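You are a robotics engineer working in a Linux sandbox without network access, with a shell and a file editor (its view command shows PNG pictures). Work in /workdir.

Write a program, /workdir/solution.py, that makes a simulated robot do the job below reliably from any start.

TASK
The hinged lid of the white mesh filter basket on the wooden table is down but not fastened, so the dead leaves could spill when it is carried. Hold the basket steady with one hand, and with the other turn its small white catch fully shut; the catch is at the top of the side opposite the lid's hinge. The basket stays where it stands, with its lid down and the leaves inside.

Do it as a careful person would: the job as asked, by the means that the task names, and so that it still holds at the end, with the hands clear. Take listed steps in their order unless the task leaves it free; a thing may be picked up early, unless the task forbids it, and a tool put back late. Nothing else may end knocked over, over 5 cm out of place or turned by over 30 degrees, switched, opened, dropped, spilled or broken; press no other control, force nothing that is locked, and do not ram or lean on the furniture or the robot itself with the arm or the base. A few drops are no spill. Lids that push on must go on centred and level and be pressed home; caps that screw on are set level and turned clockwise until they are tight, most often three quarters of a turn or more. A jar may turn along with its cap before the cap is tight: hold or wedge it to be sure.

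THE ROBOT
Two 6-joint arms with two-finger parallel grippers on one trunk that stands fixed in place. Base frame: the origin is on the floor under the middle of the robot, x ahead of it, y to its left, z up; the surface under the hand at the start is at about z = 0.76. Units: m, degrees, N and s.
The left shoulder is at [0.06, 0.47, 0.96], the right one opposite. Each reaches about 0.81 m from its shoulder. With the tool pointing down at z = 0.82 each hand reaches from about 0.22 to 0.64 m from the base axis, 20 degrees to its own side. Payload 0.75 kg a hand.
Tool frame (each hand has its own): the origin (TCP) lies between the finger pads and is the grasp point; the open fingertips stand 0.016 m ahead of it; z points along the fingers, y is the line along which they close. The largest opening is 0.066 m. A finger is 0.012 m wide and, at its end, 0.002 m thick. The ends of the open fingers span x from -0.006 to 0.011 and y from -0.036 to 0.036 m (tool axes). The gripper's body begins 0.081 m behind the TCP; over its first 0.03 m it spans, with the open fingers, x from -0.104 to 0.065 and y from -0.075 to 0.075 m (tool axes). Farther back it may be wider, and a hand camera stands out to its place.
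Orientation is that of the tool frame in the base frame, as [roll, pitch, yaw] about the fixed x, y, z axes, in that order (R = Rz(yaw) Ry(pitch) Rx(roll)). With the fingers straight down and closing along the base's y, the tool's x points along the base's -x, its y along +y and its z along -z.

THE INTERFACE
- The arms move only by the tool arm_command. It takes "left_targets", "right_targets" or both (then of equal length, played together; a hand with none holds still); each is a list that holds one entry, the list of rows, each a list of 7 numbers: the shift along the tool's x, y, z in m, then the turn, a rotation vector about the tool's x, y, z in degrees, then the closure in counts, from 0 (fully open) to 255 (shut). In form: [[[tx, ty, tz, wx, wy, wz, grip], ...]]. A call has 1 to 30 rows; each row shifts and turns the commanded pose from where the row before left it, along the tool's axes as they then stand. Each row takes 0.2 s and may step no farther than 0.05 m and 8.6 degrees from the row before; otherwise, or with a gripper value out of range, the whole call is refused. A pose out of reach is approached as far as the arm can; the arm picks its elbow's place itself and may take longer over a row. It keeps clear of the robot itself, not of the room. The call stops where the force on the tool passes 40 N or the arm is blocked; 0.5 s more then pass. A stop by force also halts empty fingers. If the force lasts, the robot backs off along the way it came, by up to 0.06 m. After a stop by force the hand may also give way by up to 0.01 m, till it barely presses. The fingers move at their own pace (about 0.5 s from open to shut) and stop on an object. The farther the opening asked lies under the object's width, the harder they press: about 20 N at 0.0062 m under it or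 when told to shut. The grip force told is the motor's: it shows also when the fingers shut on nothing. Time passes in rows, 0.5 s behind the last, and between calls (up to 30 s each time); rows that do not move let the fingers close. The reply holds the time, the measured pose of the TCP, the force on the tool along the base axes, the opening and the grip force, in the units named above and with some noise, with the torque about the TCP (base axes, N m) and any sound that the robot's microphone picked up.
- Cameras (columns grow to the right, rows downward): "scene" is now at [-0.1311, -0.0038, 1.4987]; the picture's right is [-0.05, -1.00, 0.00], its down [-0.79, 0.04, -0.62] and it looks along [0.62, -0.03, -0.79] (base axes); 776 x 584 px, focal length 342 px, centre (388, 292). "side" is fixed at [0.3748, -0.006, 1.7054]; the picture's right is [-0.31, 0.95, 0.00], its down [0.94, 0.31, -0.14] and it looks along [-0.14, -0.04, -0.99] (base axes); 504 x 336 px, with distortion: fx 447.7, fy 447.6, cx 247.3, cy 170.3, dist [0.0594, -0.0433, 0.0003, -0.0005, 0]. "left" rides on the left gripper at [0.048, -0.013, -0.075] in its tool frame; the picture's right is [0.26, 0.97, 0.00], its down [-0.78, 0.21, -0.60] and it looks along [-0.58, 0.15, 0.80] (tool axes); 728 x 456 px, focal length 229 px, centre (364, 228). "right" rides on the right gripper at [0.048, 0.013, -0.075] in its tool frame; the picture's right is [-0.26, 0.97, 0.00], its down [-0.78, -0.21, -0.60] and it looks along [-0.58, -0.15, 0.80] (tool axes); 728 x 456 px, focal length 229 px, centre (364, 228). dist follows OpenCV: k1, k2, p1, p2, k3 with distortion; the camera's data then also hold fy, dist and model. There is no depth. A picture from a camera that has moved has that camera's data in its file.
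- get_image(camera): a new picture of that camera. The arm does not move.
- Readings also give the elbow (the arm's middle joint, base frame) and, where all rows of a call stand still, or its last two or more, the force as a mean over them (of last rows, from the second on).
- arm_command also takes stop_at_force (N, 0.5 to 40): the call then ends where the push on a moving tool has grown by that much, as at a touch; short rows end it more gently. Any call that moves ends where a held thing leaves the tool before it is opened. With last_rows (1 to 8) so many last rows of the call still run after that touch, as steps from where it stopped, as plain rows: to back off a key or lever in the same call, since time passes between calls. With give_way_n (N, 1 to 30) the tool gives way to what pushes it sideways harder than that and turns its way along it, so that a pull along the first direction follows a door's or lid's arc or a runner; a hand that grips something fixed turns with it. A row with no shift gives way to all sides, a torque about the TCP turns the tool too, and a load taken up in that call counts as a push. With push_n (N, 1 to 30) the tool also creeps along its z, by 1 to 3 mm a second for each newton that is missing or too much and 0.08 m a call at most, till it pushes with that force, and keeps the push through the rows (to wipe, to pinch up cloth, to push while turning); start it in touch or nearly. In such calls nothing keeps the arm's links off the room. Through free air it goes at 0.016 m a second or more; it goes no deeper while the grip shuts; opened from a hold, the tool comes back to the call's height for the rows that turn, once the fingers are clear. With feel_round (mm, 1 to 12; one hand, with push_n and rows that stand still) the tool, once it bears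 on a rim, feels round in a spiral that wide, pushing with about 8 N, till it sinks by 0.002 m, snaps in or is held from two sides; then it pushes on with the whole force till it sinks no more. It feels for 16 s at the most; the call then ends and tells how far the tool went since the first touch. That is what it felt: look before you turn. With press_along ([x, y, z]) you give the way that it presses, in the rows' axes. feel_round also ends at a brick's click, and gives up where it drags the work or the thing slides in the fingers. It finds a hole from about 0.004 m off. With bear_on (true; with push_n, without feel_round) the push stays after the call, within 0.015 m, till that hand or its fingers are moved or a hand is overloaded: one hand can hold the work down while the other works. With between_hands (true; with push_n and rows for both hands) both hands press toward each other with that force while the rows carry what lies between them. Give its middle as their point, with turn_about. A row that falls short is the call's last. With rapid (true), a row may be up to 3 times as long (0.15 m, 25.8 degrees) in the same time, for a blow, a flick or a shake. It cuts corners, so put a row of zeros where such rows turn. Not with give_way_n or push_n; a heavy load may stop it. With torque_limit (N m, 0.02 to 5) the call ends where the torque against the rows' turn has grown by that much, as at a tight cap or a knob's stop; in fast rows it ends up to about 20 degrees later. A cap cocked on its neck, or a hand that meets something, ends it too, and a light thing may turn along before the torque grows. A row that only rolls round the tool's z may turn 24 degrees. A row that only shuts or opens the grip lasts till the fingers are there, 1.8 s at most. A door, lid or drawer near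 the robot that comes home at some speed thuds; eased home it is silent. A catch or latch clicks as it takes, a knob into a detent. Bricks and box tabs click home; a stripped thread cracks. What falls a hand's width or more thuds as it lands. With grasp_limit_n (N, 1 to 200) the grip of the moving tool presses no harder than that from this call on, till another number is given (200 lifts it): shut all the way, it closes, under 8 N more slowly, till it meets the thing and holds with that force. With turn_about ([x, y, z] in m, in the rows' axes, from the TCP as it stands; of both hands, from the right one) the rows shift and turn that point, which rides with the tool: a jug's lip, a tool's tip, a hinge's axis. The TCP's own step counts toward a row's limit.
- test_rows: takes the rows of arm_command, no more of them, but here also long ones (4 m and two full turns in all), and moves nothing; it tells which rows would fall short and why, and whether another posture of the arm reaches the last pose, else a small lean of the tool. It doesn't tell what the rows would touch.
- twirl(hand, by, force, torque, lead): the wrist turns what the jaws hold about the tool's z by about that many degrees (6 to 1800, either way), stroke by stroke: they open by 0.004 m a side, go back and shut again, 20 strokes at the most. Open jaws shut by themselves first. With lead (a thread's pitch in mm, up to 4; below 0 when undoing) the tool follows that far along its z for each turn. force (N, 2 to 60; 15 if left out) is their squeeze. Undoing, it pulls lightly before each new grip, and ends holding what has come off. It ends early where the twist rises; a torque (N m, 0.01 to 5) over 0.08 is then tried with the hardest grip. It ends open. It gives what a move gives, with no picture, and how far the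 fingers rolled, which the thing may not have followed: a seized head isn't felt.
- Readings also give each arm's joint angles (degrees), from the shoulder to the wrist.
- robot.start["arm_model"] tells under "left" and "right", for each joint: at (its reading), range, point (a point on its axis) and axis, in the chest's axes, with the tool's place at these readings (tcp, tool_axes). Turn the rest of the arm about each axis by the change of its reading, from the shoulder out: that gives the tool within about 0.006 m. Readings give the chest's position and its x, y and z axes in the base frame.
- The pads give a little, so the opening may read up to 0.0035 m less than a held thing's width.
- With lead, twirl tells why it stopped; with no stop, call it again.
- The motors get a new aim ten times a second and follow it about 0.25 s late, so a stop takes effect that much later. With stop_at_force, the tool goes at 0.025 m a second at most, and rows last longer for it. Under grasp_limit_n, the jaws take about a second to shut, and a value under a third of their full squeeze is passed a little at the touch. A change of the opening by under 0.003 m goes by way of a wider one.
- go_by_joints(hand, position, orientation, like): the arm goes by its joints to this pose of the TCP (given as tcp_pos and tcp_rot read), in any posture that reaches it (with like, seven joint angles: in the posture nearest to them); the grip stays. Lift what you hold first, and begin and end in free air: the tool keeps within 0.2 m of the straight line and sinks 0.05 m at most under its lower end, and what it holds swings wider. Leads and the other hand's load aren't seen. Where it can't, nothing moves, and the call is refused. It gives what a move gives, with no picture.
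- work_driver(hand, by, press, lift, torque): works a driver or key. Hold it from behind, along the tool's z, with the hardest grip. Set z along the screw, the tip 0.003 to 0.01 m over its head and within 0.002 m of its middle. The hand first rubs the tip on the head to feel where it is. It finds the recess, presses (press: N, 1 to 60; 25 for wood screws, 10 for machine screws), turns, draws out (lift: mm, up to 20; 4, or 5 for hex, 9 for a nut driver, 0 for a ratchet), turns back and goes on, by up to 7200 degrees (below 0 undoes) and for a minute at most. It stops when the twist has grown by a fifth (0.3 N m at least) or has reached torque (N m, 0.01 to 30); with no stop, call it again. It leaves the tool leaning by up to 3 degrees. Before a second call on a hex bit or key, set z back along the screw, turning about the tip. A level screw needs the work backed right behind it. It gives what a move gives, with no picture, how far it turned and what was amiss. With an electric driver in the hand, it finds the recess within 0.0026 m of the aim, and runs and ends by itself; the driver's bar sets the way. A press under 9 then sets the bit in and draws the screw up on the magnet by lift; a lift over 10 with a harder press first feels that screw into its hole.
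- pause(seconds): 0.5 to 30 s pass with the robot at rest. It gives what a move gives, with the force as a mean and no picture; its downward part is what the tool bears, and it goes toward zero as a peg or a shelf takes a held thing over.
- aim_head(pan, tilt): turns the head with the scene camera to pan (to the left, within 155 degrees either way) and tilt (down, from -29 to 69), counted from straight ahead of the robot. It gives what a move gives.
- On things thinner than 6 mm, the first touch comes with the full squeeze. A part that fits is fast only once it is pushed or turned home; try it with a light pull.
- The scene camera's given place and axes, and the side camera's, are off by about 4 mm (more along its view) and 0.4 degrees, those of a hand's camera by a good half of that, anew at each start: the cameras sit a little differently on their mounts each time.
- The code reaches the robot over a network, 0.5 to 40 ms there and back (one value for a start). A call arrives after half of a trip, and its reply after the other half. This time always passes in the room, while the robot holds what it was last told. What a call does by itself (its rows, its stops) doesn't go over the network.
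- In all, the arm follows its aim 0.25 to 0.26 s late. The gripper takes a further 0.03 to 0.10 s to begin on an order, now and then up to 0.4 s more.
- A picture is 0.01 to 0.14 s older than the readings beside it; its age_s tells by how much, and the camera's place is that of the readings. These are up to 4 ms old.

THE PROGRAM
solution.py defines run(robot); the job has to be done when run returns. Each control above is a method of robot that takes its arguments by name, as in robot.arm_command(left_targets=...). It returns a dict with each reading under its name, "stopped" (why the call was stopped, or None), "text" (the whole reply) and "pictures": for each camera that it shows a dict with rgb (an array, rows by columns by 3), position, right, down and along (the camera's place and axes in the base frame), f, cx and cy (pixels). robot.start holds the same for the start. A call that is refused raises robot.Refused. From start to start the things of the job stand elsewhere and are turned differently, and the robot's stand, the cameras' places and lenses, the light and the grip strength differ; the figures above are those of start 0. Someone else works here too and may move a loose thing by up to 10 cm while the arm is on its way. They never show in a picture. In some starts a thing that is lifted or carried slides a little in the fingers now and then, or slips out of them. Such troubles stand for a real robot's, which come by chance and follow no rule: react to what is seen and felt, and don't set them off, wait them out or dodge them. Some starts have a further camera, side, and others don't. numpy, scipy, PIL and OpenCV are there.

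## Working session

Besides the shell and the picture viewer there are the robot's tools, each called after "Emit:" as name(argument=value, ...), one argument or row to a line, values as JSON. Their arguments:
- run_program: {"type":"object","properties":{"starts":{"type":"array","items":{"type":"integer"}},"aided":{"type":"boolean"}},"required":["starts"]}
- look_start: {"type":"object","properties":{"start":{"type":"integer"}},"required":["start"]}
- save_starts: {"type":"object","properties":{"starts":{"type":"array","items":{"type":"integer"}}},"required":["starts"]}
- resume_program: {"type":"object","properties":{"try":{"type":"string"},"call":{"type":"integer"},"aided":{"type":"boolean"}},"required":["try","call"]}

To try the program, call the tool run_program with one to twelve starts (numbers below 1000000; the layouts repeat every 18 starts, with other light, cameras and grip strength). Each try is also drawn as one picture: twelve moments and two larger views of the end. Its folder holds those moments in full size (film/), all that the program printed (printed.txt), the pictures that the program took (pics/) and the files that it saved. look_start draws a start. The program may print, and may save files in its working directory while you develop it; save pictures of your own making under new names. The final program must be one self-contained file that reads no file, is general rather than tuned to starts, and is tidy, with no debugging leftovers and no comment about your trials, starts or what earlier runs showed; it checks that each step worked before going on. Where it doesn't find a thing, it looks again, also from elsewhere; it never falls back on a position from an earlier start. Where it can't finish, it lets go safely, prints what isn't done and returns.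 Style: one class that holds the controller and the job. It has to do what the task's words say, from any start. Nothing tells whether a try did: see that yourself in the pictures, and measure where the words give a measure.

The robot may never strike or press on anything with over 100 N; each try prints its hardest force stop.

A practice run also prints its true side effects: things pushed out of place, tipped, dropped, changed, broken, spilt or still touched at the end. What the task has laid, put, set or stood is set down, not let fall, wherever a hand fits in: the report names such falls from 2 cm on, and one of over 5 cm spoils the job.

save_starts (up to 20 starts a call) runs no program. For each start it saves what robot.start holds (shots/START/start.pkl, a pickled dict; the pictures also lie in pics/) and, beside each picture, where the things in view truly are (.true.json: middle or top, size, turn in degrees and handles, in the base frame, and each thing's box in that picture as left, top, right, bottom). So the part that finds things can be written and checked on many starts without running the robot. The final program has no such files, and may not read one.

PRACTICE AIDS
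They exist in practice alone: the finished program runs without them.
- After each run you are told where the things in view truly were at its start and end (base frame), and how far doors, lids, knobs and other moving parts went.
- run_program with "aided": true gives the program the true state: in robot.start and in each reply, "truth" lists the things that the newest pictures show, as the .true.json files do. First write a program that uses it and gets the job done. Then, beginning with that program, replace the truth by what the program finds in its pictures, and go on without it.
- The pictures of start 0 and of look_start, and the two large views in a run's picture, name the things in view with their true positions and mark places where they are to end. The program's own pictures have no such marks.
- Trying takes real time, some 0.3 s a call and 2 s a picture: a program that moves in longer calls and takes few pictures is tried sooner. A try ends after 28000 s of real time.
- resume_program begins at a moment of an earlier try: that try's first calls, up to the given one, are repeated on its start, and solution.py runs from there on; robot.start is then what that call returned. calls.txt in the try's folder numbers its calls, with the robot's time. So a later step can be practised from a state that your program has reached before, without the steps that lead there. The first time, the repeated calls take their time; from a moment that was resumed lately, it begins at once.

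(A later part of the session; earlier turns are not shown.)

```bash
cd /workdir && cat job.py
```

```text
"""Hold the filter basket by its rim with one hand and turn its catch shut with the other.

Poses are 4 x 4 matrices. The basket's frame has its origin on the catch's pivot at the height of the
lid's top, x pointing from the hinge to the catch and z up. Sizes in the tables are in millimetres.
"""
import cv2
import numpy as np
from numpy.linalg import inv, norm
from scipy.ndimage import map_coordinates
from scipy.spatial.distance import cdist
from scipy.spatial.transform import Rotation

MM = 0.001
UP = np.array([0.0, 0.0, 1.0])
HANDS = ("left", "right")

# The arms. Joints: waist, shoulder, elbow and the three of the wrist, in degrees.
UPPER_ARM, FOREARM, HAND_LENGTH = 0.306, 0.300, 0.200
SHOULDER = {"left": np.array([0.06, 0.47, 0.96]), "right": np.array([0.06, -0.47, 0.96])}
JOINT_RANGE = np.array([(-170, 170), (-85, 76), (28, 160), (-170, 170), (18, 120), (-166, 166)])
# Friction makes each joint stop this far short of its command.
LAG_RISING = np.array([0.10, 0.70, 0.42, 0.1, 0.08, 0.1])
LAG_FALLING = np.array([0.15, 1.50, 0.25, 0.1, 0.28, 0.1])

# The gripper, in the tool's frame.
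FULL_OPENING = 0.066
TIP = np.array([0.0, 0.0, 14.8]) * MM
TIP_SPAN = np.array([-1.1, 8.5]) * MM
FINGER_EDGES = [((-1.1, 0.0, 14.8), (8.5, 0.0, 14.8), 0.2, 0.8, 8),
                ((-19.1, 5.0, -35.0), (-1.1, 0.0, 14.8), 0.0, 0.94, 24),
                ((8.5, 2.6, 14.8), (13.6, 13.2, -10.0), 0.08, 1.0, 16)]
FINGER_PARTS = [[(-1.1, 0, 14.8), (8.5, 0, 14.8), (8.5, 2.6, 14.8), (-19.1, 5, -35), (11, 12, -50), (22.8, 32.8, -58)],
                [(26, 12, -46), (26, 34, -46), (30, 12, -58), (30, 29, -58), (-19.1, 5, -35), (-45, 5, -70), (-25, 60, -70)]]
HAND_SPHERES = np.array([(0, 0, 0, 20), (0, 25, -40, 32), (0, -25, -40, 32), (0, 50, -100, 35), (0, -50, -100, 35),
                         (50, 0, -85, 22), (-75, 0, -110, 40), (0, 0, -110, 40), (0, 0, -155, 42), (0, 0, -200, 48)]) * MM

# The basket. A lid edge: its ends (white side to the left), its height and the stretches that are straight and free.
LID_HEIGHT = 0.9165
LID_MIDDLE = np.array([-87.0, 3.0, 0.0]) * MM
LID_EDGES = [
    ((-166.0, 108.7), (-166.2, -86.3), 0.0, [(.02, .08), (.24, .72), (.86, .97)]),
    ((-158.4, -86.3), (-158.7, 108.7), 0.0, [(.14, .38), (.62, .86)]),
    ((-7.2, -106.3), (-11.3, 107.7), 0.0, [(.02, .42), (.63, .66), (.87, .98)]),
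    ((-19.0, 107.7), (-14.7, -106.3), 0.0, [(.14, .40), (.60, .87)]),
    ((-11.2, 107.2), (-166.7, 108.0), 0.0, [(.03, .97)]),
    ((-166.7, 100.0), (-11.2, 98.9), 0.0, [(.17, .36), (.64, .83)]),
    ((-166.7, -86.1), (-7.2, -107.3), 0.0, [(.03, .42), (.58, .86)]),
    ((-7.2, -99.1), (-166.7, -78.6), 0.0, [(.17, .36), (.64, .83)]),
    ((-93.4, 103.7), (-91.4, -90.3), -2.0, [(.11, .40), (.60, .89)]),
    ((-82.0, -90.3), (-84.1, 103.7), -2.0, [(.11, .40), (.60, .89)]),
    ((-12.7, 4.9), (-162.7, 14.7), -2.0, [(.14, .36), (.64, .86)]),
    ((-162.7, 6.4), (-12.7, -4.4), -2.0, [(.14, .36), (.64, .86)]),
    ((2.6, 41.7), (1.9, 72.7), -0.7, [(.1, .9)]),
    ((-8.7, 39.4), (2.3, 42.4), -0.7, [(.25, .8)]),
    ((1.8, 72.5), (-8.7, 75.9), -0.7, [(.2, .75)]),
]
POSTS, POST_RADIUS, POST_TOP = [(-87.4, -101.9), (-18.9, -111.2)], 5.9, -0.7
# Places on the rim beside a window of the lid, each with its outward direction.
RIM_SPOTS = [(-166.1, 52.0, 180.0), (-166.1, -32.0, 180.0), (-125.0, 107.8, 89.7), (-50.0, 107.4, 89.7),
             (-125.0, -91.6, -97.6), (-52.0, -101.4, -97.6)]
# The catch is a plate with a fin on it. A face: half its width, its two ends and its height.
CATCH_FACES = [(4.2, -9.0, 19.0, 4.6), (1.35, -9.0, 9.0, 10.3)]
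CATCH_SKEW, CATCH_SHUT, OVERTURN = 1.1, 90.0, 14.0


def frame(axes=np.eye(3), origin=(0, 0, 0)):
    pose = np.eye(4)
    pose[:3, :3], pose[:3, 3] = axes, origin
    return pose


def turn(axes, degrees):
    return frame(Rotation.from_euler(axes, degrees, degrees=True).as_matrix())


def shift(*origin):
    return frame(origin=np.ravel(origin))


def twist(six):
    return frame(Rotation.from_rotvec(six[:3]).as_matrix(), six[3:])


def rotvec(pose):
    return Rotation.from_matrix(pose[:3, :3]).as_rotvec()


def place(pose, points):
    return np.asarray(points) @ pose[:3, :3].T + pose[:3, 3]


def heading(degrees):
    return np.array([np.cos(np.radians(degrees)), np.sin(np.radians(degrees)), 0.0])


def bearing(vector):
    return np.degrees(np.arctan2(vector[1], vector[0]))


class Job:
    """The controller of both arms and the job that they do."""

    def __init__(self, robot):
        self.robot = robot
        self.state = robot.start
        self.aim = {hand: self.tool(hand) for hand in HANDS}
        self.closure = dict.fromkeys(HANDS, 0)
        self.given_mount = {hand: inv(self.tool(hand)) @ self.camera(robot.start["pictures"][hand]) for hand in HANDS}
        self.mount = dict(self.given_mount)
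        self.lid = self.lid_outline()
        self.seen = {}
        self.lowered = {}
        self.shut = False

    # ------------------------------------------------------------------ the job

    def run(self):
        for hand in HANDS:
            self.calibrate(hand)
        for _ in range(5):
            try:
                self.work()
                break
            except (RuntimeError, self.robot.Refused) as trouble:
                print("Setback:", trouble)
                self.withdraw()
        if not self.shut:
            print("Not done: the catch was not seen fully shut.")

    def work(self):
        self.park()
        basket = self.find_basket()
        holder, hold, turner, stance = self.plan(basket)
        self.approach(holder, self.rim_hover(hold), basket)
        self.approach(turner, self.catch_hover(self.over_catch(turner, basket, stance, 0)), basket)
        self.take_hold(holder, hold)
        self.shut_catch(turner, stance, holder)
        self.withdraw()
        moved = norm(place(self.find_basket(), LID_MIDDLE) - place(basket, LID_MIDDLE))
        print(f"The catch is shut, the lid is down and the basket stands {moved / MM:.0f} mm from where it was found.")

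    def approach(self, hand, hover, basket):
        """Bring a hand well above its work, and find the lid with its own camera."""
        self.set_grip(hand, 0.044)
        if not self.swing(hand, basket @ hover):
            raise RuntimeError(f"the {hand} hand was stopped on its way")
        self.seen[hand] = basket
        self.sight(hand, afresh=True)
        if norm(place(self.seen[hand], LID_MIDDLE) - place(basket, LID_MIDDLE)) > 0.045:
            raise RuntimeError("the basket has been moved")

    def take_hold(self, hand, hold):
        """Pinch the rim, with one finger inside the lid's frame and one on the basket's wall."""
        self.sight(hand, afresh=True)
        self.guide(hand, shift(0.03 * UP) @ hold, 2.5 * MM)
        self.lowered[hand] = 0.044
        self.guide(hand, hold, 1.5 * MM)
        self.set_grip(hand, 0.028)
        self.set_grip(hand, 0, grasp_limit_n=14)
        self.check_hold(hand)

    def check_hold(self, hand):
        if not 0.011 < self.opening(hand) < 0.023 or self.state[hand + "_finger_force"] < 4:
            raise RuntimeError("the fingers are not on the basket's rim")

    def shut_catch(self, hand, stance, holder):
        self.sight(hand, afresh=True)
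        angle = self.read_catch(hand, stance, 0)
        for _ in range(5):
            if angle > CATCH_SHUT - 3:
                break
            self.check_hold(holder)
            reached = self.turn_catch(hand, stance, max(angle, 0))
            self.release(hand, 0.025)
            angle = self.read_catch(hand, stance, reached)
        self.shut = angle > CATCH_SHUT - 3
        if not self.shut:
            raise RuntimeError(f"the catch stays at {angle:.0f} degrees")

    def turn_catch(self, hand, stance, angle):
        """Fork the fin, rest the fingertips on the plate and roll a little past the catch's stop."""
        start = self.over_catch(hand, self.seen[hand], stance, angle)
        end = self.over_catch(hand, self.seen[hand], stance, CATCH_SHUT + OVERTURN)
        self.set_grip(hand, 0.011)
        self.guide(hand, shift(0.012 * UP) @ start, 1.5 * MM)
        self.lowered[hand] = 0.018
        self.guide(hand, start, 1.2 * MM)
        self.set_grip(hand, 0.0055, grasp_limit_n=14)
        self.heave(hand, -0.005)
        self.set_grip(hand, 0.0003)
        if self.opening(hand) < 0.0014:
            return angle
        roll = np.degrees(rotvec(inv(start) @ end)[2])
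        turned = self.play(hand, self.line(self.aim[hand], self.aim[hand] @ turn("z", roll), angle=5))
        return CATCH_SHUT if turned else angle

    def read_catch(self, hand, stance, angle):
        """Look at the catch from above, from another side if it does not show clearly."""
        self.set_grip(hand, 0.03)
        for look in (angle, 45, 90 - angle):
            self.guide(hand, self.catch_hover(self.over_catch(hand, self.seen[hand], stance, look), 0.05), 6 * MM)
            found, score = self.catch_angle(*self.view)
            if score > 0.33:
                return found
        raise RuntimeError("the catch cannot be made out")

    def release(self, hand, height):
        self.heave(hand, 0)
        self.set_grip(hand, self.lowered[hand])
        for _ in range(3):
            if self.heave(hand, height):
                break
        del self.lowered[hand]

    def withdraw(self):
        for hand in reversed(list(self.lowered)):
            self.release(hand, 0.07)
        self.park()

    def park(self, height=1.08, aside=0.3):
        for hand in HANDS:
            goal = shift(0.3, np.copysign(aside, SHOULDER[hand][1]), height) @ turn("y", 180)
            if norm(self.aim[hand][:3, 3] - goal[:3, 3]) > 0.02:
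                self.heave(hand, max(0.0, LID_HEIGHT + 0.09 - self.tool(hand)[2, 3]))
                self.swing(hand, goal)

    # ------------------------------------------------------------------ choosing the grips

    def plan(self, basket):
        """Choose which hand holds where, and how the other stands over the catch."""
        plans = []
        for turner, holder in (HANDS, HANDS[::-1]):
            holds = list(self.holds(holder, basket))
            for turn_cost, a, stance in self.stances(turner, basket):
                for hold_cost, b, hold in holds:
                    gap = (cdist(a[:, :3], b[:, :3]) - a[:, 3:] - b[:, 3]).min()
                    if gap > 0.02:
                        crowding = (max(0, 0.07 - gap) / 0.02) ** 2
                        plans.append((turn_cost + hold_cost + crowding, (holder, hold, turner, stance)))
        if not plans:
            raise RuntimeError("the two hands cannot both reach the basket")
        return min(plans, key=lambda plan: plan[0])[1]

    def stances(self, hand, basket):
        for stance in [(flip, swerve, least) for flip in (1, -1) for swerve in (0, -25, 25) for least in (0, 10, 20)]:
            grips = [self.over_catch(hand, basket, stance, angle) for angle in (0, 35, 70, CATCH_SHUT + OVERTURN)]
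            poses = [basket @ pose for pose in grips + [self.catch_hover(grips[0]), self.catch_hover(grips[-1])]]
            cost, spheres = self.survey(hand, poses)
            lean = np.degrees(np.arccos(min(1.0, -grips[0][2, 2])))
            if cost < np.inf:
                yield cost + (lean / 10) ** 2 - 2 * grips[0][2, 0], spheres, stance

    def holds(self, hand, basket):
        for x, y, outward in RIM_SPOTS:
            rim = shift(x * MM, y * MM, 0) @ turn("z", outward) @ shift(-0.0045, 0, -0.012) @ turn("y", 215)
            for roll in (90, -90):
                for skew in (0, -12, 12, -24, 24):
                    hold = rim @ turn("z", roll) @ turn("y", skew) @ shift(-TIP - [TIP_SPAN.mean(), 0, 0])
                    cost, spheres = self.survey(hand, [basket @ hold, basket @ self.rim_hover(hold)])
                    if cost < np.inf:
                        yield cost + (skew / 15) ** 2, spheres, hold

    def survey(self, hand, poses):
        """The cost of these poses (near limits, or far out among other things) and spheres that cover the arm."""
        joints = np.array([self.joints(hand, pose) for pose in poses])
        margins = np.minimum(joints - JOINT_RANGE[:, 0], JOINT_RANGE[:, 1] - joints)
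        if margins.min() < 0 or np.ptp(joints, axis=0).max() > 150:
            return np.inf, None
        spheres = []
        for pose, (waist, shoulder, *_) in zip(poses, joints):
            elbow = place(shift(SHOULDER[hand]) @ turn("ZY", [waist, shoulder]), UPPER_ARM * UP)
            centres = place(pose, HAND_SPHERES[:, :3])
            spheres += [*np.c_[centres, HAND_SPHERES[:, 3]]]
            spheres += [np.r_[centres[-1] + s * (elbow - centres[-1]), 0.045] for s in (0.2, 0.4, 0.6, 0.8)]
        x, y, _, radius = np.transpose(spheres)
        far_out = (np.minimum(x - 0.56, np.abs(y) - 0.18) + radius).max()
        return (max(0, 20 - margins.min()) / 10) ** 2 + (max(0, far_out) / 0.015) ** 2, np.array(spheres)

    def over_catch(self, hand, basket, stance, angle):
        """The grip on the fin at this angle, leaning no more than it takes to keep the elbow bent."""
        flip, swerve, least = stance
        toward = bearing(place(inv(basket), SHOULDER[hand])) + swerve
        for lean in range(least, 42):
            upright = turn("yz", [lean, toward]) @ turn("y", 180)
            if self.joints(hand, basket @ shift(0.007 * UP) @ upright @ shift(-TIP))[2] > max(34, 50 - 0.5 * lean):
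                break
        down = upright[:3, 2]
        across = flip * np.cross(down, heading(90 + CATCH_SKEW + angle))
        across /= norm(across)
        along = np.cross(across, down)
        height = (5.8 + 3 * abs(across[2])) * MM - (TIP_SPAN * along[2]).min()
        return frame(np.transpose([along, across, down]), height * UP) @ shift(-TIP)

    @staticmethod
    def catch_hover(grip, distance=0.075):
        return grip @ shift(0, 0, -distance)

    @staticmethod
    def rim_hover(hold):
        return shift(0.05 * UP) @ hold @ shift(0, 0, -0.035)

    # ------------------------------------------------------------------ moving the arms

    def tool(self, hand):
        return shift(self.state[hand + "_tcp_pos"]) @ turn("xyz", self.state[hand + "_tcp_rot"])

    def opening(self, hand):
        return self.state[hand + "_gripper_width"]

    @staticmethod
    def joints(hand, pose):
        wrist = pose[:3, 3] - HAND_LENGTH * pose[:3, 2] - SHOULDER[hand]
        elbow = np.arccos(np.clip((wrist @ wrist - UPPER_ARM ** 2 - FOREARM ** 2) / (2 * UPPER_ARM * FOREARM), -1, 1))
        waist = np.arctan2(wrist[1], wrist[0])
        shoulder = (np.arctan2(np.hypot(*wrist[:2]), wrist[2])
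                    - np.arctan2(FOREARM * np.sin(elbow), UPPER_ARM + FOREARM * np.cos(elbow)))
        hand_turn = Rotation.from_euler("ZY", [waist, shoulder + elbow]).inv() * Rotation.from_matrix(pose[:3, :3])
        return np.degrees([waist, shoulder, elbow, *hand_turn.as_euler("ZYZ")])

    @staticmethod
< truncated lines 322-329 >
... / step, np.degrees(norm(spin)) / angle)))
        return [shift(way * s) @ start @ twist(np.r_[spin * s, 0, 0, 0]) for s in np.arange(1, count + 1) / count]

    def play(self, hand, poses, **options):
        """Command these poses one after another; False if the arm was stopped."""
        for first in range(0, len(poses), 30):
            part = poses[first:first + 30]
            steps = [inv(before) @ after for before, after in zip([self.aim[hand]] + part, part)]
            rows = [[*step[:3, 3].tolist(), *np.degrees(rotvec(step)).tolist(), self.closure[hand]] for step in steps]
            self.state = self.robot.arm_command(**{hand + "_targets": [rows]}, **options)
            if self.state["stopped"]:
                self.aim[hand] = self.tool(hand)
                return False
            self.aim[hand] = part[-1]
        return True

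    def set_grip(self, hand, opening, **options):
        self.closure[hand] = int(round(255 * (1 - opening / FULL_OPENING)))
        return self.play(hand, [self.aim[hand]], **options)

    def swing(self, hand, goal):
        """Go a long way by the joints, easing in and out."""
        start, end = self.joints(hand, self.aim[hand]), self.joints(hand, goal)
        for count in range(3, 200, 2):
            shares = (1 - np.cos(np.pi * np.arange(count + 1) / count)) / 2
            poses = [self.pose_of(hand, start + (end - start) * share) for share in shares]
            if all(len(self.line(before, after, 0.028, 8)) == 1 for before, after in zip(poses, poses[1:])):
                break
        return self.play(hand, poses[1:])

    def heave(self, hand, height):
        """Raise or lower the fingertips straight, by the shoulder alone; 0 only relaxes the shoulder."""
        now, order = self.joints(hand, self.tool(hand)), self.joints(hand, self.aim[hand])
        reach = norm((place(self.tool(hand), TIP) - SHOULDER[hand])[:2])
        lag = LAG_RISING[1] if height < 0 else -LAG_FALLING[1] if height > 0 else 0
        order[1] = now[1] + lag - np.degrees(height / reach)
        return self.play(hand, self.line(self.aim[hand], self.pose_of(hand, order), 0.008))

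    def settle(self, hand, goal, tolerance):
        """Bring the fingertips to the goal by the readings, making up for each joint's friction."""
        goal_tip = place(goal, TIP)
        for _ in range(8):
            pose = self.tool(hand)
            if norm(place(pose, TIP) - goal_tip) < tolerance and np.degrees(norm(rotvec(inv(pose) @ goal))) < 2.5:
                return
            now, want = self.joints(hand, pose), self.joints(hand, goal)
            if abs(want[1] - now[1]) < 0.6:
                # The shoulder sticks too much for small steps, so waist, elbow and wrist take them.
                want[1], fine = now[1], [0, 2, 4]
                for _ in range(2):
                    tip = place(self.pose_of(hand, want), TIP)
                    slopes = [place(self.pose_of(hand, want + 0.1 * np.eye(6)[j]), TIP) - tip for j in fine]
                    want[fine] += 0.1 * np.linalg.lstsq(np.transpose(slopes), goal_tip - tip, rcond=0.05)[0]
            way, held = want - now, self.joints(hand, self.aim[hand]) - now
            lag = np.where(way > 0, LAG_RISING, LAG_FALLING)
            lag = np.sign(way) * np.where(held * way > 0, np.clip(np.abs(held), 0.8 * lag, 2.5 * lag), lag)
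            lead = np.where(np.abs(way) > 0.04, lag, 0.5 * held)
            taut, order = self.pose_of(hand, now + 0.8 * lead), self.pose_of(hand, want + lead)
            self.play(hand, self.line(self.aim[hand], taut) + self.line(taut, order, 0.008, 5) + [order] * 2)

    def guide(self, hand, target, tolerance):
        """Bring a hand to a pose in the basket's frame, checked by its own camera."""
        for _ in range(5):
            self.settle(hand, self.seen[hand] @ target, 0.6 * tolerance)
            if norm(place(self.sight(hand), TIP) - place(target, TIP)) < tolerance:
                return
        raise RuntimeError(f"the {hand} hand does not get to its place")

    # ------------------------------------------------------------------ seeing

    def calibrate(self, hand):
        """Find from the outline of the open fingers where the hand's camera really sits."""
        points, tangents = [], []
        for side in (1, -1):
            for start, end, low, high, count in FINGER_EDGES:
                start, end = ((np.array(p) * MM + [0, self.opening(hand) / 2, 0]) * [1, side, 1] for p in (start, end))
                points += [start + s * (end - start) for s in np.linspace(low, high, count)]
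                tangents += [-side * (end - start) / norm(end - start)] * count
        picture = self.prepare(self.robot.start["pictures"][hand])
        pose, matched, _ = self.fit(picture, inv(self.mount[hand]), (np.array(points), np.array(tangents)),
                                    (24, 16, 10, 6, 3, 2), (0.1, 3 * MM), dark=True)
        if matched > 0.6 * len(points):
            self.mount[hand] = inv(pose)

    def find_basket(self):
        """The basket's pose from the scene camera; if need be with the hands and the head elsewhere."""
        pan, tilt = self.robot.start["head pan, tilt"]
        for look in (None, (pan, tilt), (pan + 20, tilt - 5), (pan - 20, tilt - 5)):
            if look:
                self.park(1.15, 0.4)
                self.state = self.robot.aim_head(pan=look[0], tilt=look[1])
            picture = self.snap("scene")
            camera = self.camera(picture)
            hits = self.search(picture, inv(camera) @ shift(0.5, 0, LID_HEIGHT), (0.35, 0.45), range(0, 360, 3))
            pose, matched, _ = max((self.fit(picture, hit, self.lid, (3, 2, 2, 2), (0.4, 5 * MM)) for hit in hits[:8]),
                                   key=lambda fit: fit[1])
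            if matched > 0.8 * len(self.lid[0]):
                pose = camera @ pose
                return shift(*pose[:2, 3], LID_HEIGHT) @ turn("z", bearing(pose[:3, 0]))
        raise RuntimeError("no basket with its lid down is to be seen")

    def sight(self, hand, afresh=False):
        """Update where the basket lies for this hand's readings; gives the hand's pose in the basket's frame."""
        picture = self.snap(hand)
        camera = self.camera(picture) @ inv(self.given_mount[hand]) @ self.mount[hand]
        pose = inv(camera) @ self.seen[hand]
        if afresh:
            hits = [hit for lift in (-0.012, 0, 0.012) for hit in
                    self.search(picture, pose @ shift(LID_MIDDLE + lift * UP), (0.12, 0.12), range(-12, 13, 3))[:2]]
            pose = max((self.fit(picture, hit, self.lid, (9, 7, 5, 4, 3, 2, 2), (3, 0.015)) for hit in hits + [pose]),
                       key=lambda fit: fit[1])[0]
        pose, matched, visible = self.fit(picture, pose, self.lid, (2, 2) if afresh else (9, 7, 5, 4, 3, 2, 2), (0.3, MM))
        self.quality = matched, visible
        if matched < (max(110, 0.75 * visible) if afresh else max(40, 0.55 * visible)):
            raise RuntimeError(f"the {hand} hand does not see the lid where it should be")
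        self.seen[hand], self.view = camera @ pose, (picture, pose)
        return inv(self.mount[hand] @ pose)

    def catch_angle(self, picture, pose):
        """The angle at which the catch's outline is most clearly lighter than its surroundings, and how clearly."""
        points, outward = [], []
        for half, back, front, height in CATCH_FACES:
            for side, end in ((-1, back), (1, front)):
                sides = [(side * half, y, height) for y in np.arange(back + 1, front - 0.5)]
                ends = [(x, end, height) for x in np.arange(0.8 - half, half - 0.5)]
                points += sides + ends
                outward += [(side, 0, 0)] * len(sides) + [(0, side, 0)] * len(ends)
        points, outward = np.array(points) * MM, np.array(outward) * 0.6 * MM
        slips = np.array([[(x, y, 0)] for x in np.linspace(-1.5, 1.5, 9) for y in np.linspace(-1.5, 1.5, 9)]) * MM
        image = np.log(cv2.GaussianBlur(np.min(picture["rgb"], 2).astype(np.float32), (0, 0), 0.5) + 10)
        scores = {}
        for angle in range(-4, 97):
            inside, outside = (
                map_coordinates(image, self.pixels(picture, pose, place(turn("z", angle + CATCH_SKEW), at) + slips).T[::-1],
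                                order=1) for at in (points - outward, points + outward))
            scores[angle] = np.tanh((inside - outside) / 0.2).mean(0).max()
        return max(scores.items(), key=lambda item: item[1])

    def snap(self, name):
        picture = self.prepare(self.robot.get_image(camera=name)["pictures"][name])
        if name in HANDS:
            for part in FINGER_PARTS:
                for side in (1, -1):
                    corners = (np.array(part) * MM + [0, self.opening(name) / 2, 0]) * [1, side, 1]
                    at = self.pixels(picture, inv(self.mount[name]), corners)
                    cv2.fillConvexPoly(picture["clear"], cv2.convexHull(np.round(at).astype(np.int32)), 0)
        picture["clear"] = cv2.erode(picture["clear"], np.ones((7, 7)))
        return picture

    @staticmethod
    def prepare(picture):
        white, light = (cv2.GaussianBlur(pick(picture["rgb"], 2).astype(np.float32), (0, 0), 0.7) for pick in (np.min, np.max))
        dark = cv2.morphologyEx((light < 50).astype(np.uint8), cv2.MORPH_OPEN, np.ones((9, 9)))
        return dict(picture, white=white, light=light, clear=1 - dark)

    @staticmethod
    def camera(picture):
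        axes = np.transpose([picture["right"], picture["down"], picture["along"]])
        return frame(Rotation.from_matrix(axes).as_matrix(), picture["position"])

    @staticmethod
    def pixels(picture, pose, points):
        points = place(pose, points)
        centre = np.array([picture["cx"], picture["cy"]]) - 0.5
        return picture["f"] * points[..., :2] / np.maximum(points[..., 2:], 0.005) + centre

    @staticmethod
    def lid_outline():
        points, tangents = [], []
        for start, end, height, stretches in LID_EDGES:
            start, way = np.array([*start, height]), np.array([*np.subtract(end, start), 0])
            for low, high in stretches:
                shares = np.linspace(low, high, max(2, int((high - low) * norm(way) / 2.5)))
                points += [start + share * way for share in shares]
                tangents += [way / norm(way)] * len(shares)
        for x, y in POSTS:
            for angle in range(143, 390, 30):
                points.append([x, y, POST_TOP] + POST_RADIUS * heading(angle))
                tangents.append(heading(angle + 90))
        return np.array(points) * MM, np.array(tangents)

    def search(self, picture, plane, span, yaws):
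        """Likely poses of the lid about this plane's origin, the best for each yaw, by matching its white bars."""
        cell, half = 2 * MM, 0.15
        x, y = np.meshgrid(*(np.arange(-side - half, side + half, cell) for side in span))
        at = self.pixels(picture, plane, np.stack([x, y, 0 * x], -1)).clip(-9, 4000).astype(np.float32)
        flat = cv2.GaussianBlur(cv2.remap(picture["white"], at, None, cv2.INTER_LINEAR), (0, 0), 0.8)
        clear = cv2.erode(cv2.remap(picture["clear"], at, None, cv2.INTER_NEAREST), np.ones((3, 3))).astype(np.float32)
        mean = cv2.blur(flat * clear, (13, 13)) / (cv2.blur(clear, (13, 13)) + 1e-3)
        ridges = np.clip(flat - mean, -40, 40) * clear
        points, tangents = self.lid
        hits = []
        for yaw in yaws:
            centred = turn("z", yaw) @ shift(-LID_MIDDLE)
            pattern = np.zeros((int(2 * half / cell),) * 2, np.float32)
            for sign in (1, -1):
                beside = place(centred, points + sign * 4 * MM * np.cross(UP, tangents))
                column, row = np.round((beside[:, :2] + half) / cell).astype(int).T
                np.add.at(pattern, (row, column), sign)
            _, score, _, spot = cv2.minMaxLoc(cv2.matchTemplate(ridges, pattern, cv2.TM_CCORR))
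            hits.append((score, plane @ shift(*(cell * np.array(spot) - span), 0) @ centred))
        return [pose for _, pose in sorted(hits, key=lambda hit: -hit[0])]

    def edges(self, picture, pose, outline, reach, dark):
        """For each point of an outline, the edge of a white (or dark) thing within so many pixels across it."""
        points, tangents = outline
        at = self.pixels(picture, pose, points)
        along = self.pixels(picture, pose, points + MM * tangents) - at
        normals = np.c_[-along[:, 1], along[:, 0]] / (norm(along, axis=1, keepdims=True) + 1e-9)
        steps = np.arange(-reach - 2, reach + 2.01, 0.5)
        grid = at[:, None] + steps[None, :, None] * normals[:, None]
        profile = map_coordinates(picture["light" if dark else "white"], [grid[..., 1], grid[..., 0]], order=1, mode="nearest")
        inner, outer = profile[:, :-4], profile[:, 4:]
        height, width = picture["clear"].shape
        visible = ((at > 4) & (at < [width - 5, height - 5])).all(1)
        if dark:
            drop = outer - inner
            merit = drop / (inner + 10) ** 2 * (outer > 60)
        else:
            drop = inner - outer
            merit = drop * (inner / inner.max(1, keepdims=True).clip(1)) ** 3
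            visible &= map_coordinates(picture["clear"], at.T[::-1], order=0) > 0
        row, best = np.arange(len(at)), merit[:, 1:-1].argmax(1) + 1
        for _ in range(3):
            best = (best + np.argmax([drop[row, best + k] for k in (-1, 0, 1)], 0) - 1).clip(1, drop.shape[1] - 2)
        before, peak, after = (drop[row, best + k] for k in (-1, 0, 1))
        offset = steps[best + 2] + 0.5 * np.clip(0.5 * (before - after) / np.minimum(before - 2 * peak + after, -1e-3), -1, 1)
        return at + offset[:, None] * normals, normals, visible & (peak > 10) & (np.abs(offset) < reach), visible

    def fit(self, picture, pose, outline, reaches, slack, dark=False):
        """Refine an outline's pose in the camera's frame; also gives how many points match and how many show."""
        stiffness = 1 / np.repeat([np.radians(slack[0]), slack[1]], 3) ** 2
        change = np.zeros(6)

        def errors(six):
            return ((self.pixels(picture, pose @ twist(six), outline[0]) - found) * normals).sum(1)

        for reach in reaches:
            found, normals, good, visible = self.edges(picture, pose @ twist(change), outline, reach, dark)
            for _ in range(4):
                error = errors(change)
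                slopes = np.transpose([(errors(change + 1e-5 * axis) - error) / 1e-5 for axis in np.eye(6)])
                trust = good / (1 + (error / max(0.4, reach / 4)) ** 2)
                change -= np.linalg.solve(slopes.T @ (slopes * trust[:, None]) + np.diag(stiffness),
                                          slopes.T @ (trust * error) + stiffness * change)
        return pose @ twist(change), int((good & (np.abs(errors(change)) < 1)).sum()), int(visible.sum())


def run(robot):
    Job(robot).run()
```

```bash
cd /workdir && cat dbg.py && ls && ls runs
```

```text
class Dbg(Job):
    def __init__(self, robot):
        super().__init__(robot)
        self.rec = []; self.calls = 0
        np.set_printoptions(precision=1, suppress=True, linewidth=200)
    def tr(self):
        T = {o["name"]: o for o in self.state.get("truth", [])}
        b, c = T.get("filter basket"), T.get("filter basket catch")
        return "%s %s" % ((b["centre"], b["yaw"]) if b else "", "CATCH %.1f" % c["now"] if c else "")
    def play(self, hand, poses, **o):
        ok = super().play(hand, poses, **o); self.calls += 1
        if not ok: print("STOP", self.state["stopped"])
        return ok
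    def plan(self, b):
        p = super().plan(b); print("plan", b[:2, 3] * 1000, "%.0f" % bearing(b[:3, 0]), p[0], p[1][:3, 3] * 1000, p[2], p[3]); return p
    def snap(self, name):
        g = self.robot.get_image
        def gi(**k):
            r = g(**k)
            if "truth" in r: self.state["truth"] = r["truth"]
            return r
        self.robot.get_image = gi
        try: self.pic = super().snap(name)
        finally: self.robot.get_image = g
        return self.pic
    def sight(self, hand, afresh=False):
        try: rel = super().sight(hand, afresh)
        except RuntimeError:
            print("LOST", hand, self.quality, self.tr()); raise
        p, T = self.view
        self.rec.append(dict(tag="%d" % len(self.rec), hand=hand, T=T, mount=self.mount[hand], width=self.opening(hand), pic={k: p[k] for k in ("rgb", "f", "cx", "cy", "clear")}, truth=self.state.get("truth")))
        print(" %2d %s n%d" % (len(self.rec) - 1, hand[0], self.calls), "%d/%d" % self.quality, "tip", place(rel, TIP) * 1000, "lean %.0f lat %.0f yaw %.1f bend %.0f w %.1f F %.0f" % (np.degrees(np.arccos(-rel[2, 2])), np.degrees(np.arcsin(rel[2, 1])), (bearing(np.cross(rel[:3, 1], UP)) - 91.1 + 30) % 180 - 30, self.joints(hand, self.tool(hand))[2], self.opening(hand) * 1000, self.state[hand + "_finger_force"]), "seen", self.seen[hand][:3, 3] * 1000, self.tr())
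        self.calls = 0
        return rel
    def peek(self, hand, tag):
        if hand in self.lowered and self.state.get("truth"):
            keep = dict(self.seen); print(tag, end="")
            try: self.sight(hand)
            except RuntimeError: pass
            self.seen = keep
    def set_grip(self, hand, w, **o):
        if hand in self.lowered and w == self.lowered[hand]: self.peek(hand, "done")
        r = super().set_grip(hand, w, **o); self.peek(hand, "grip"); return r
    def catch_angle(self, *a):
        r = super().catch_angle(*a); print("ANGLE %d %.2f" % r, self.tr()); self.rec[-1]["tag"] = "look"; return r


def run(robot):
    J = Dbg(robot)
    try: J.run()
    finally:
        import pickle; pickle.dump(J.rec, open("rec.pkl", "wb"))
an3.py
avg.py
ba.pkl
ba.py
ca.py
cc.py
core.py
crop.py
dbg.py
dev.py
e1.py
e2.py
e3.py
e4.py
e5.py
e6.py
e7.py
fcal.py
fcal2.py
fing.py
fit0.pkl
fit0.py
fm.py
geo.py
job.py
kin.py
lib.py
mont.py
pics
plan.py
runs
sheet.py
shots
show.py
solution.py
start0
t1.py
t2.py
tri.py
v
002_start0
003_start0
004_start0
004_start5
005_start0
006_start0
007_start1
007_start11
007_start13
007_start15
007_start4
007_start8
008_start15
009_start15
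010_start15
```

```bash
cd /workdir && sed -n 318,335p job.py; cat job.py dbg.py > solution.py
```

```text
        return np.degrees([waist, shoulder, elbow, *hand_turn.as_euler("ZYZ")])

    @staticmethod
    def pose_of(hand, joints):
        return (shift(SHOULDER[hand]) @ turn("ZY", joints[:2]) @ shift(0, 0, UPPER_ARM) @ turn("y", joints[2])
                @ shift(0, 0, FOREARM) @ turn("ZYZ", joints[3:]) @ shift(0, 0, HAND_LENGTH))

    @staticmethod
    def line(start, goal, step=0.025, angle=7.0):
        spin, way = rotvec(inv(start) @ goal), goal[:3, 3] - start[:3, 3]
        count = int(np.ceil(max(1, norm(way) / step, np.degrees(norm(spin)) / angle)))
        return [shift(way * s) @ start @ twist(np.r_[spin * s, 0, 0, 0]) for s in np.arange(1, count + 1) / count]

    def play(self, hand, poses, **options):
        """Command these poses one after another; False if the arm was stopped."""
        for first in range(0, len(poses), 30):
            part = poses[first:first + 30]
            steps = [inv(before) @ after for before, after in zip([self.aim[hand]] + part, part)]
```

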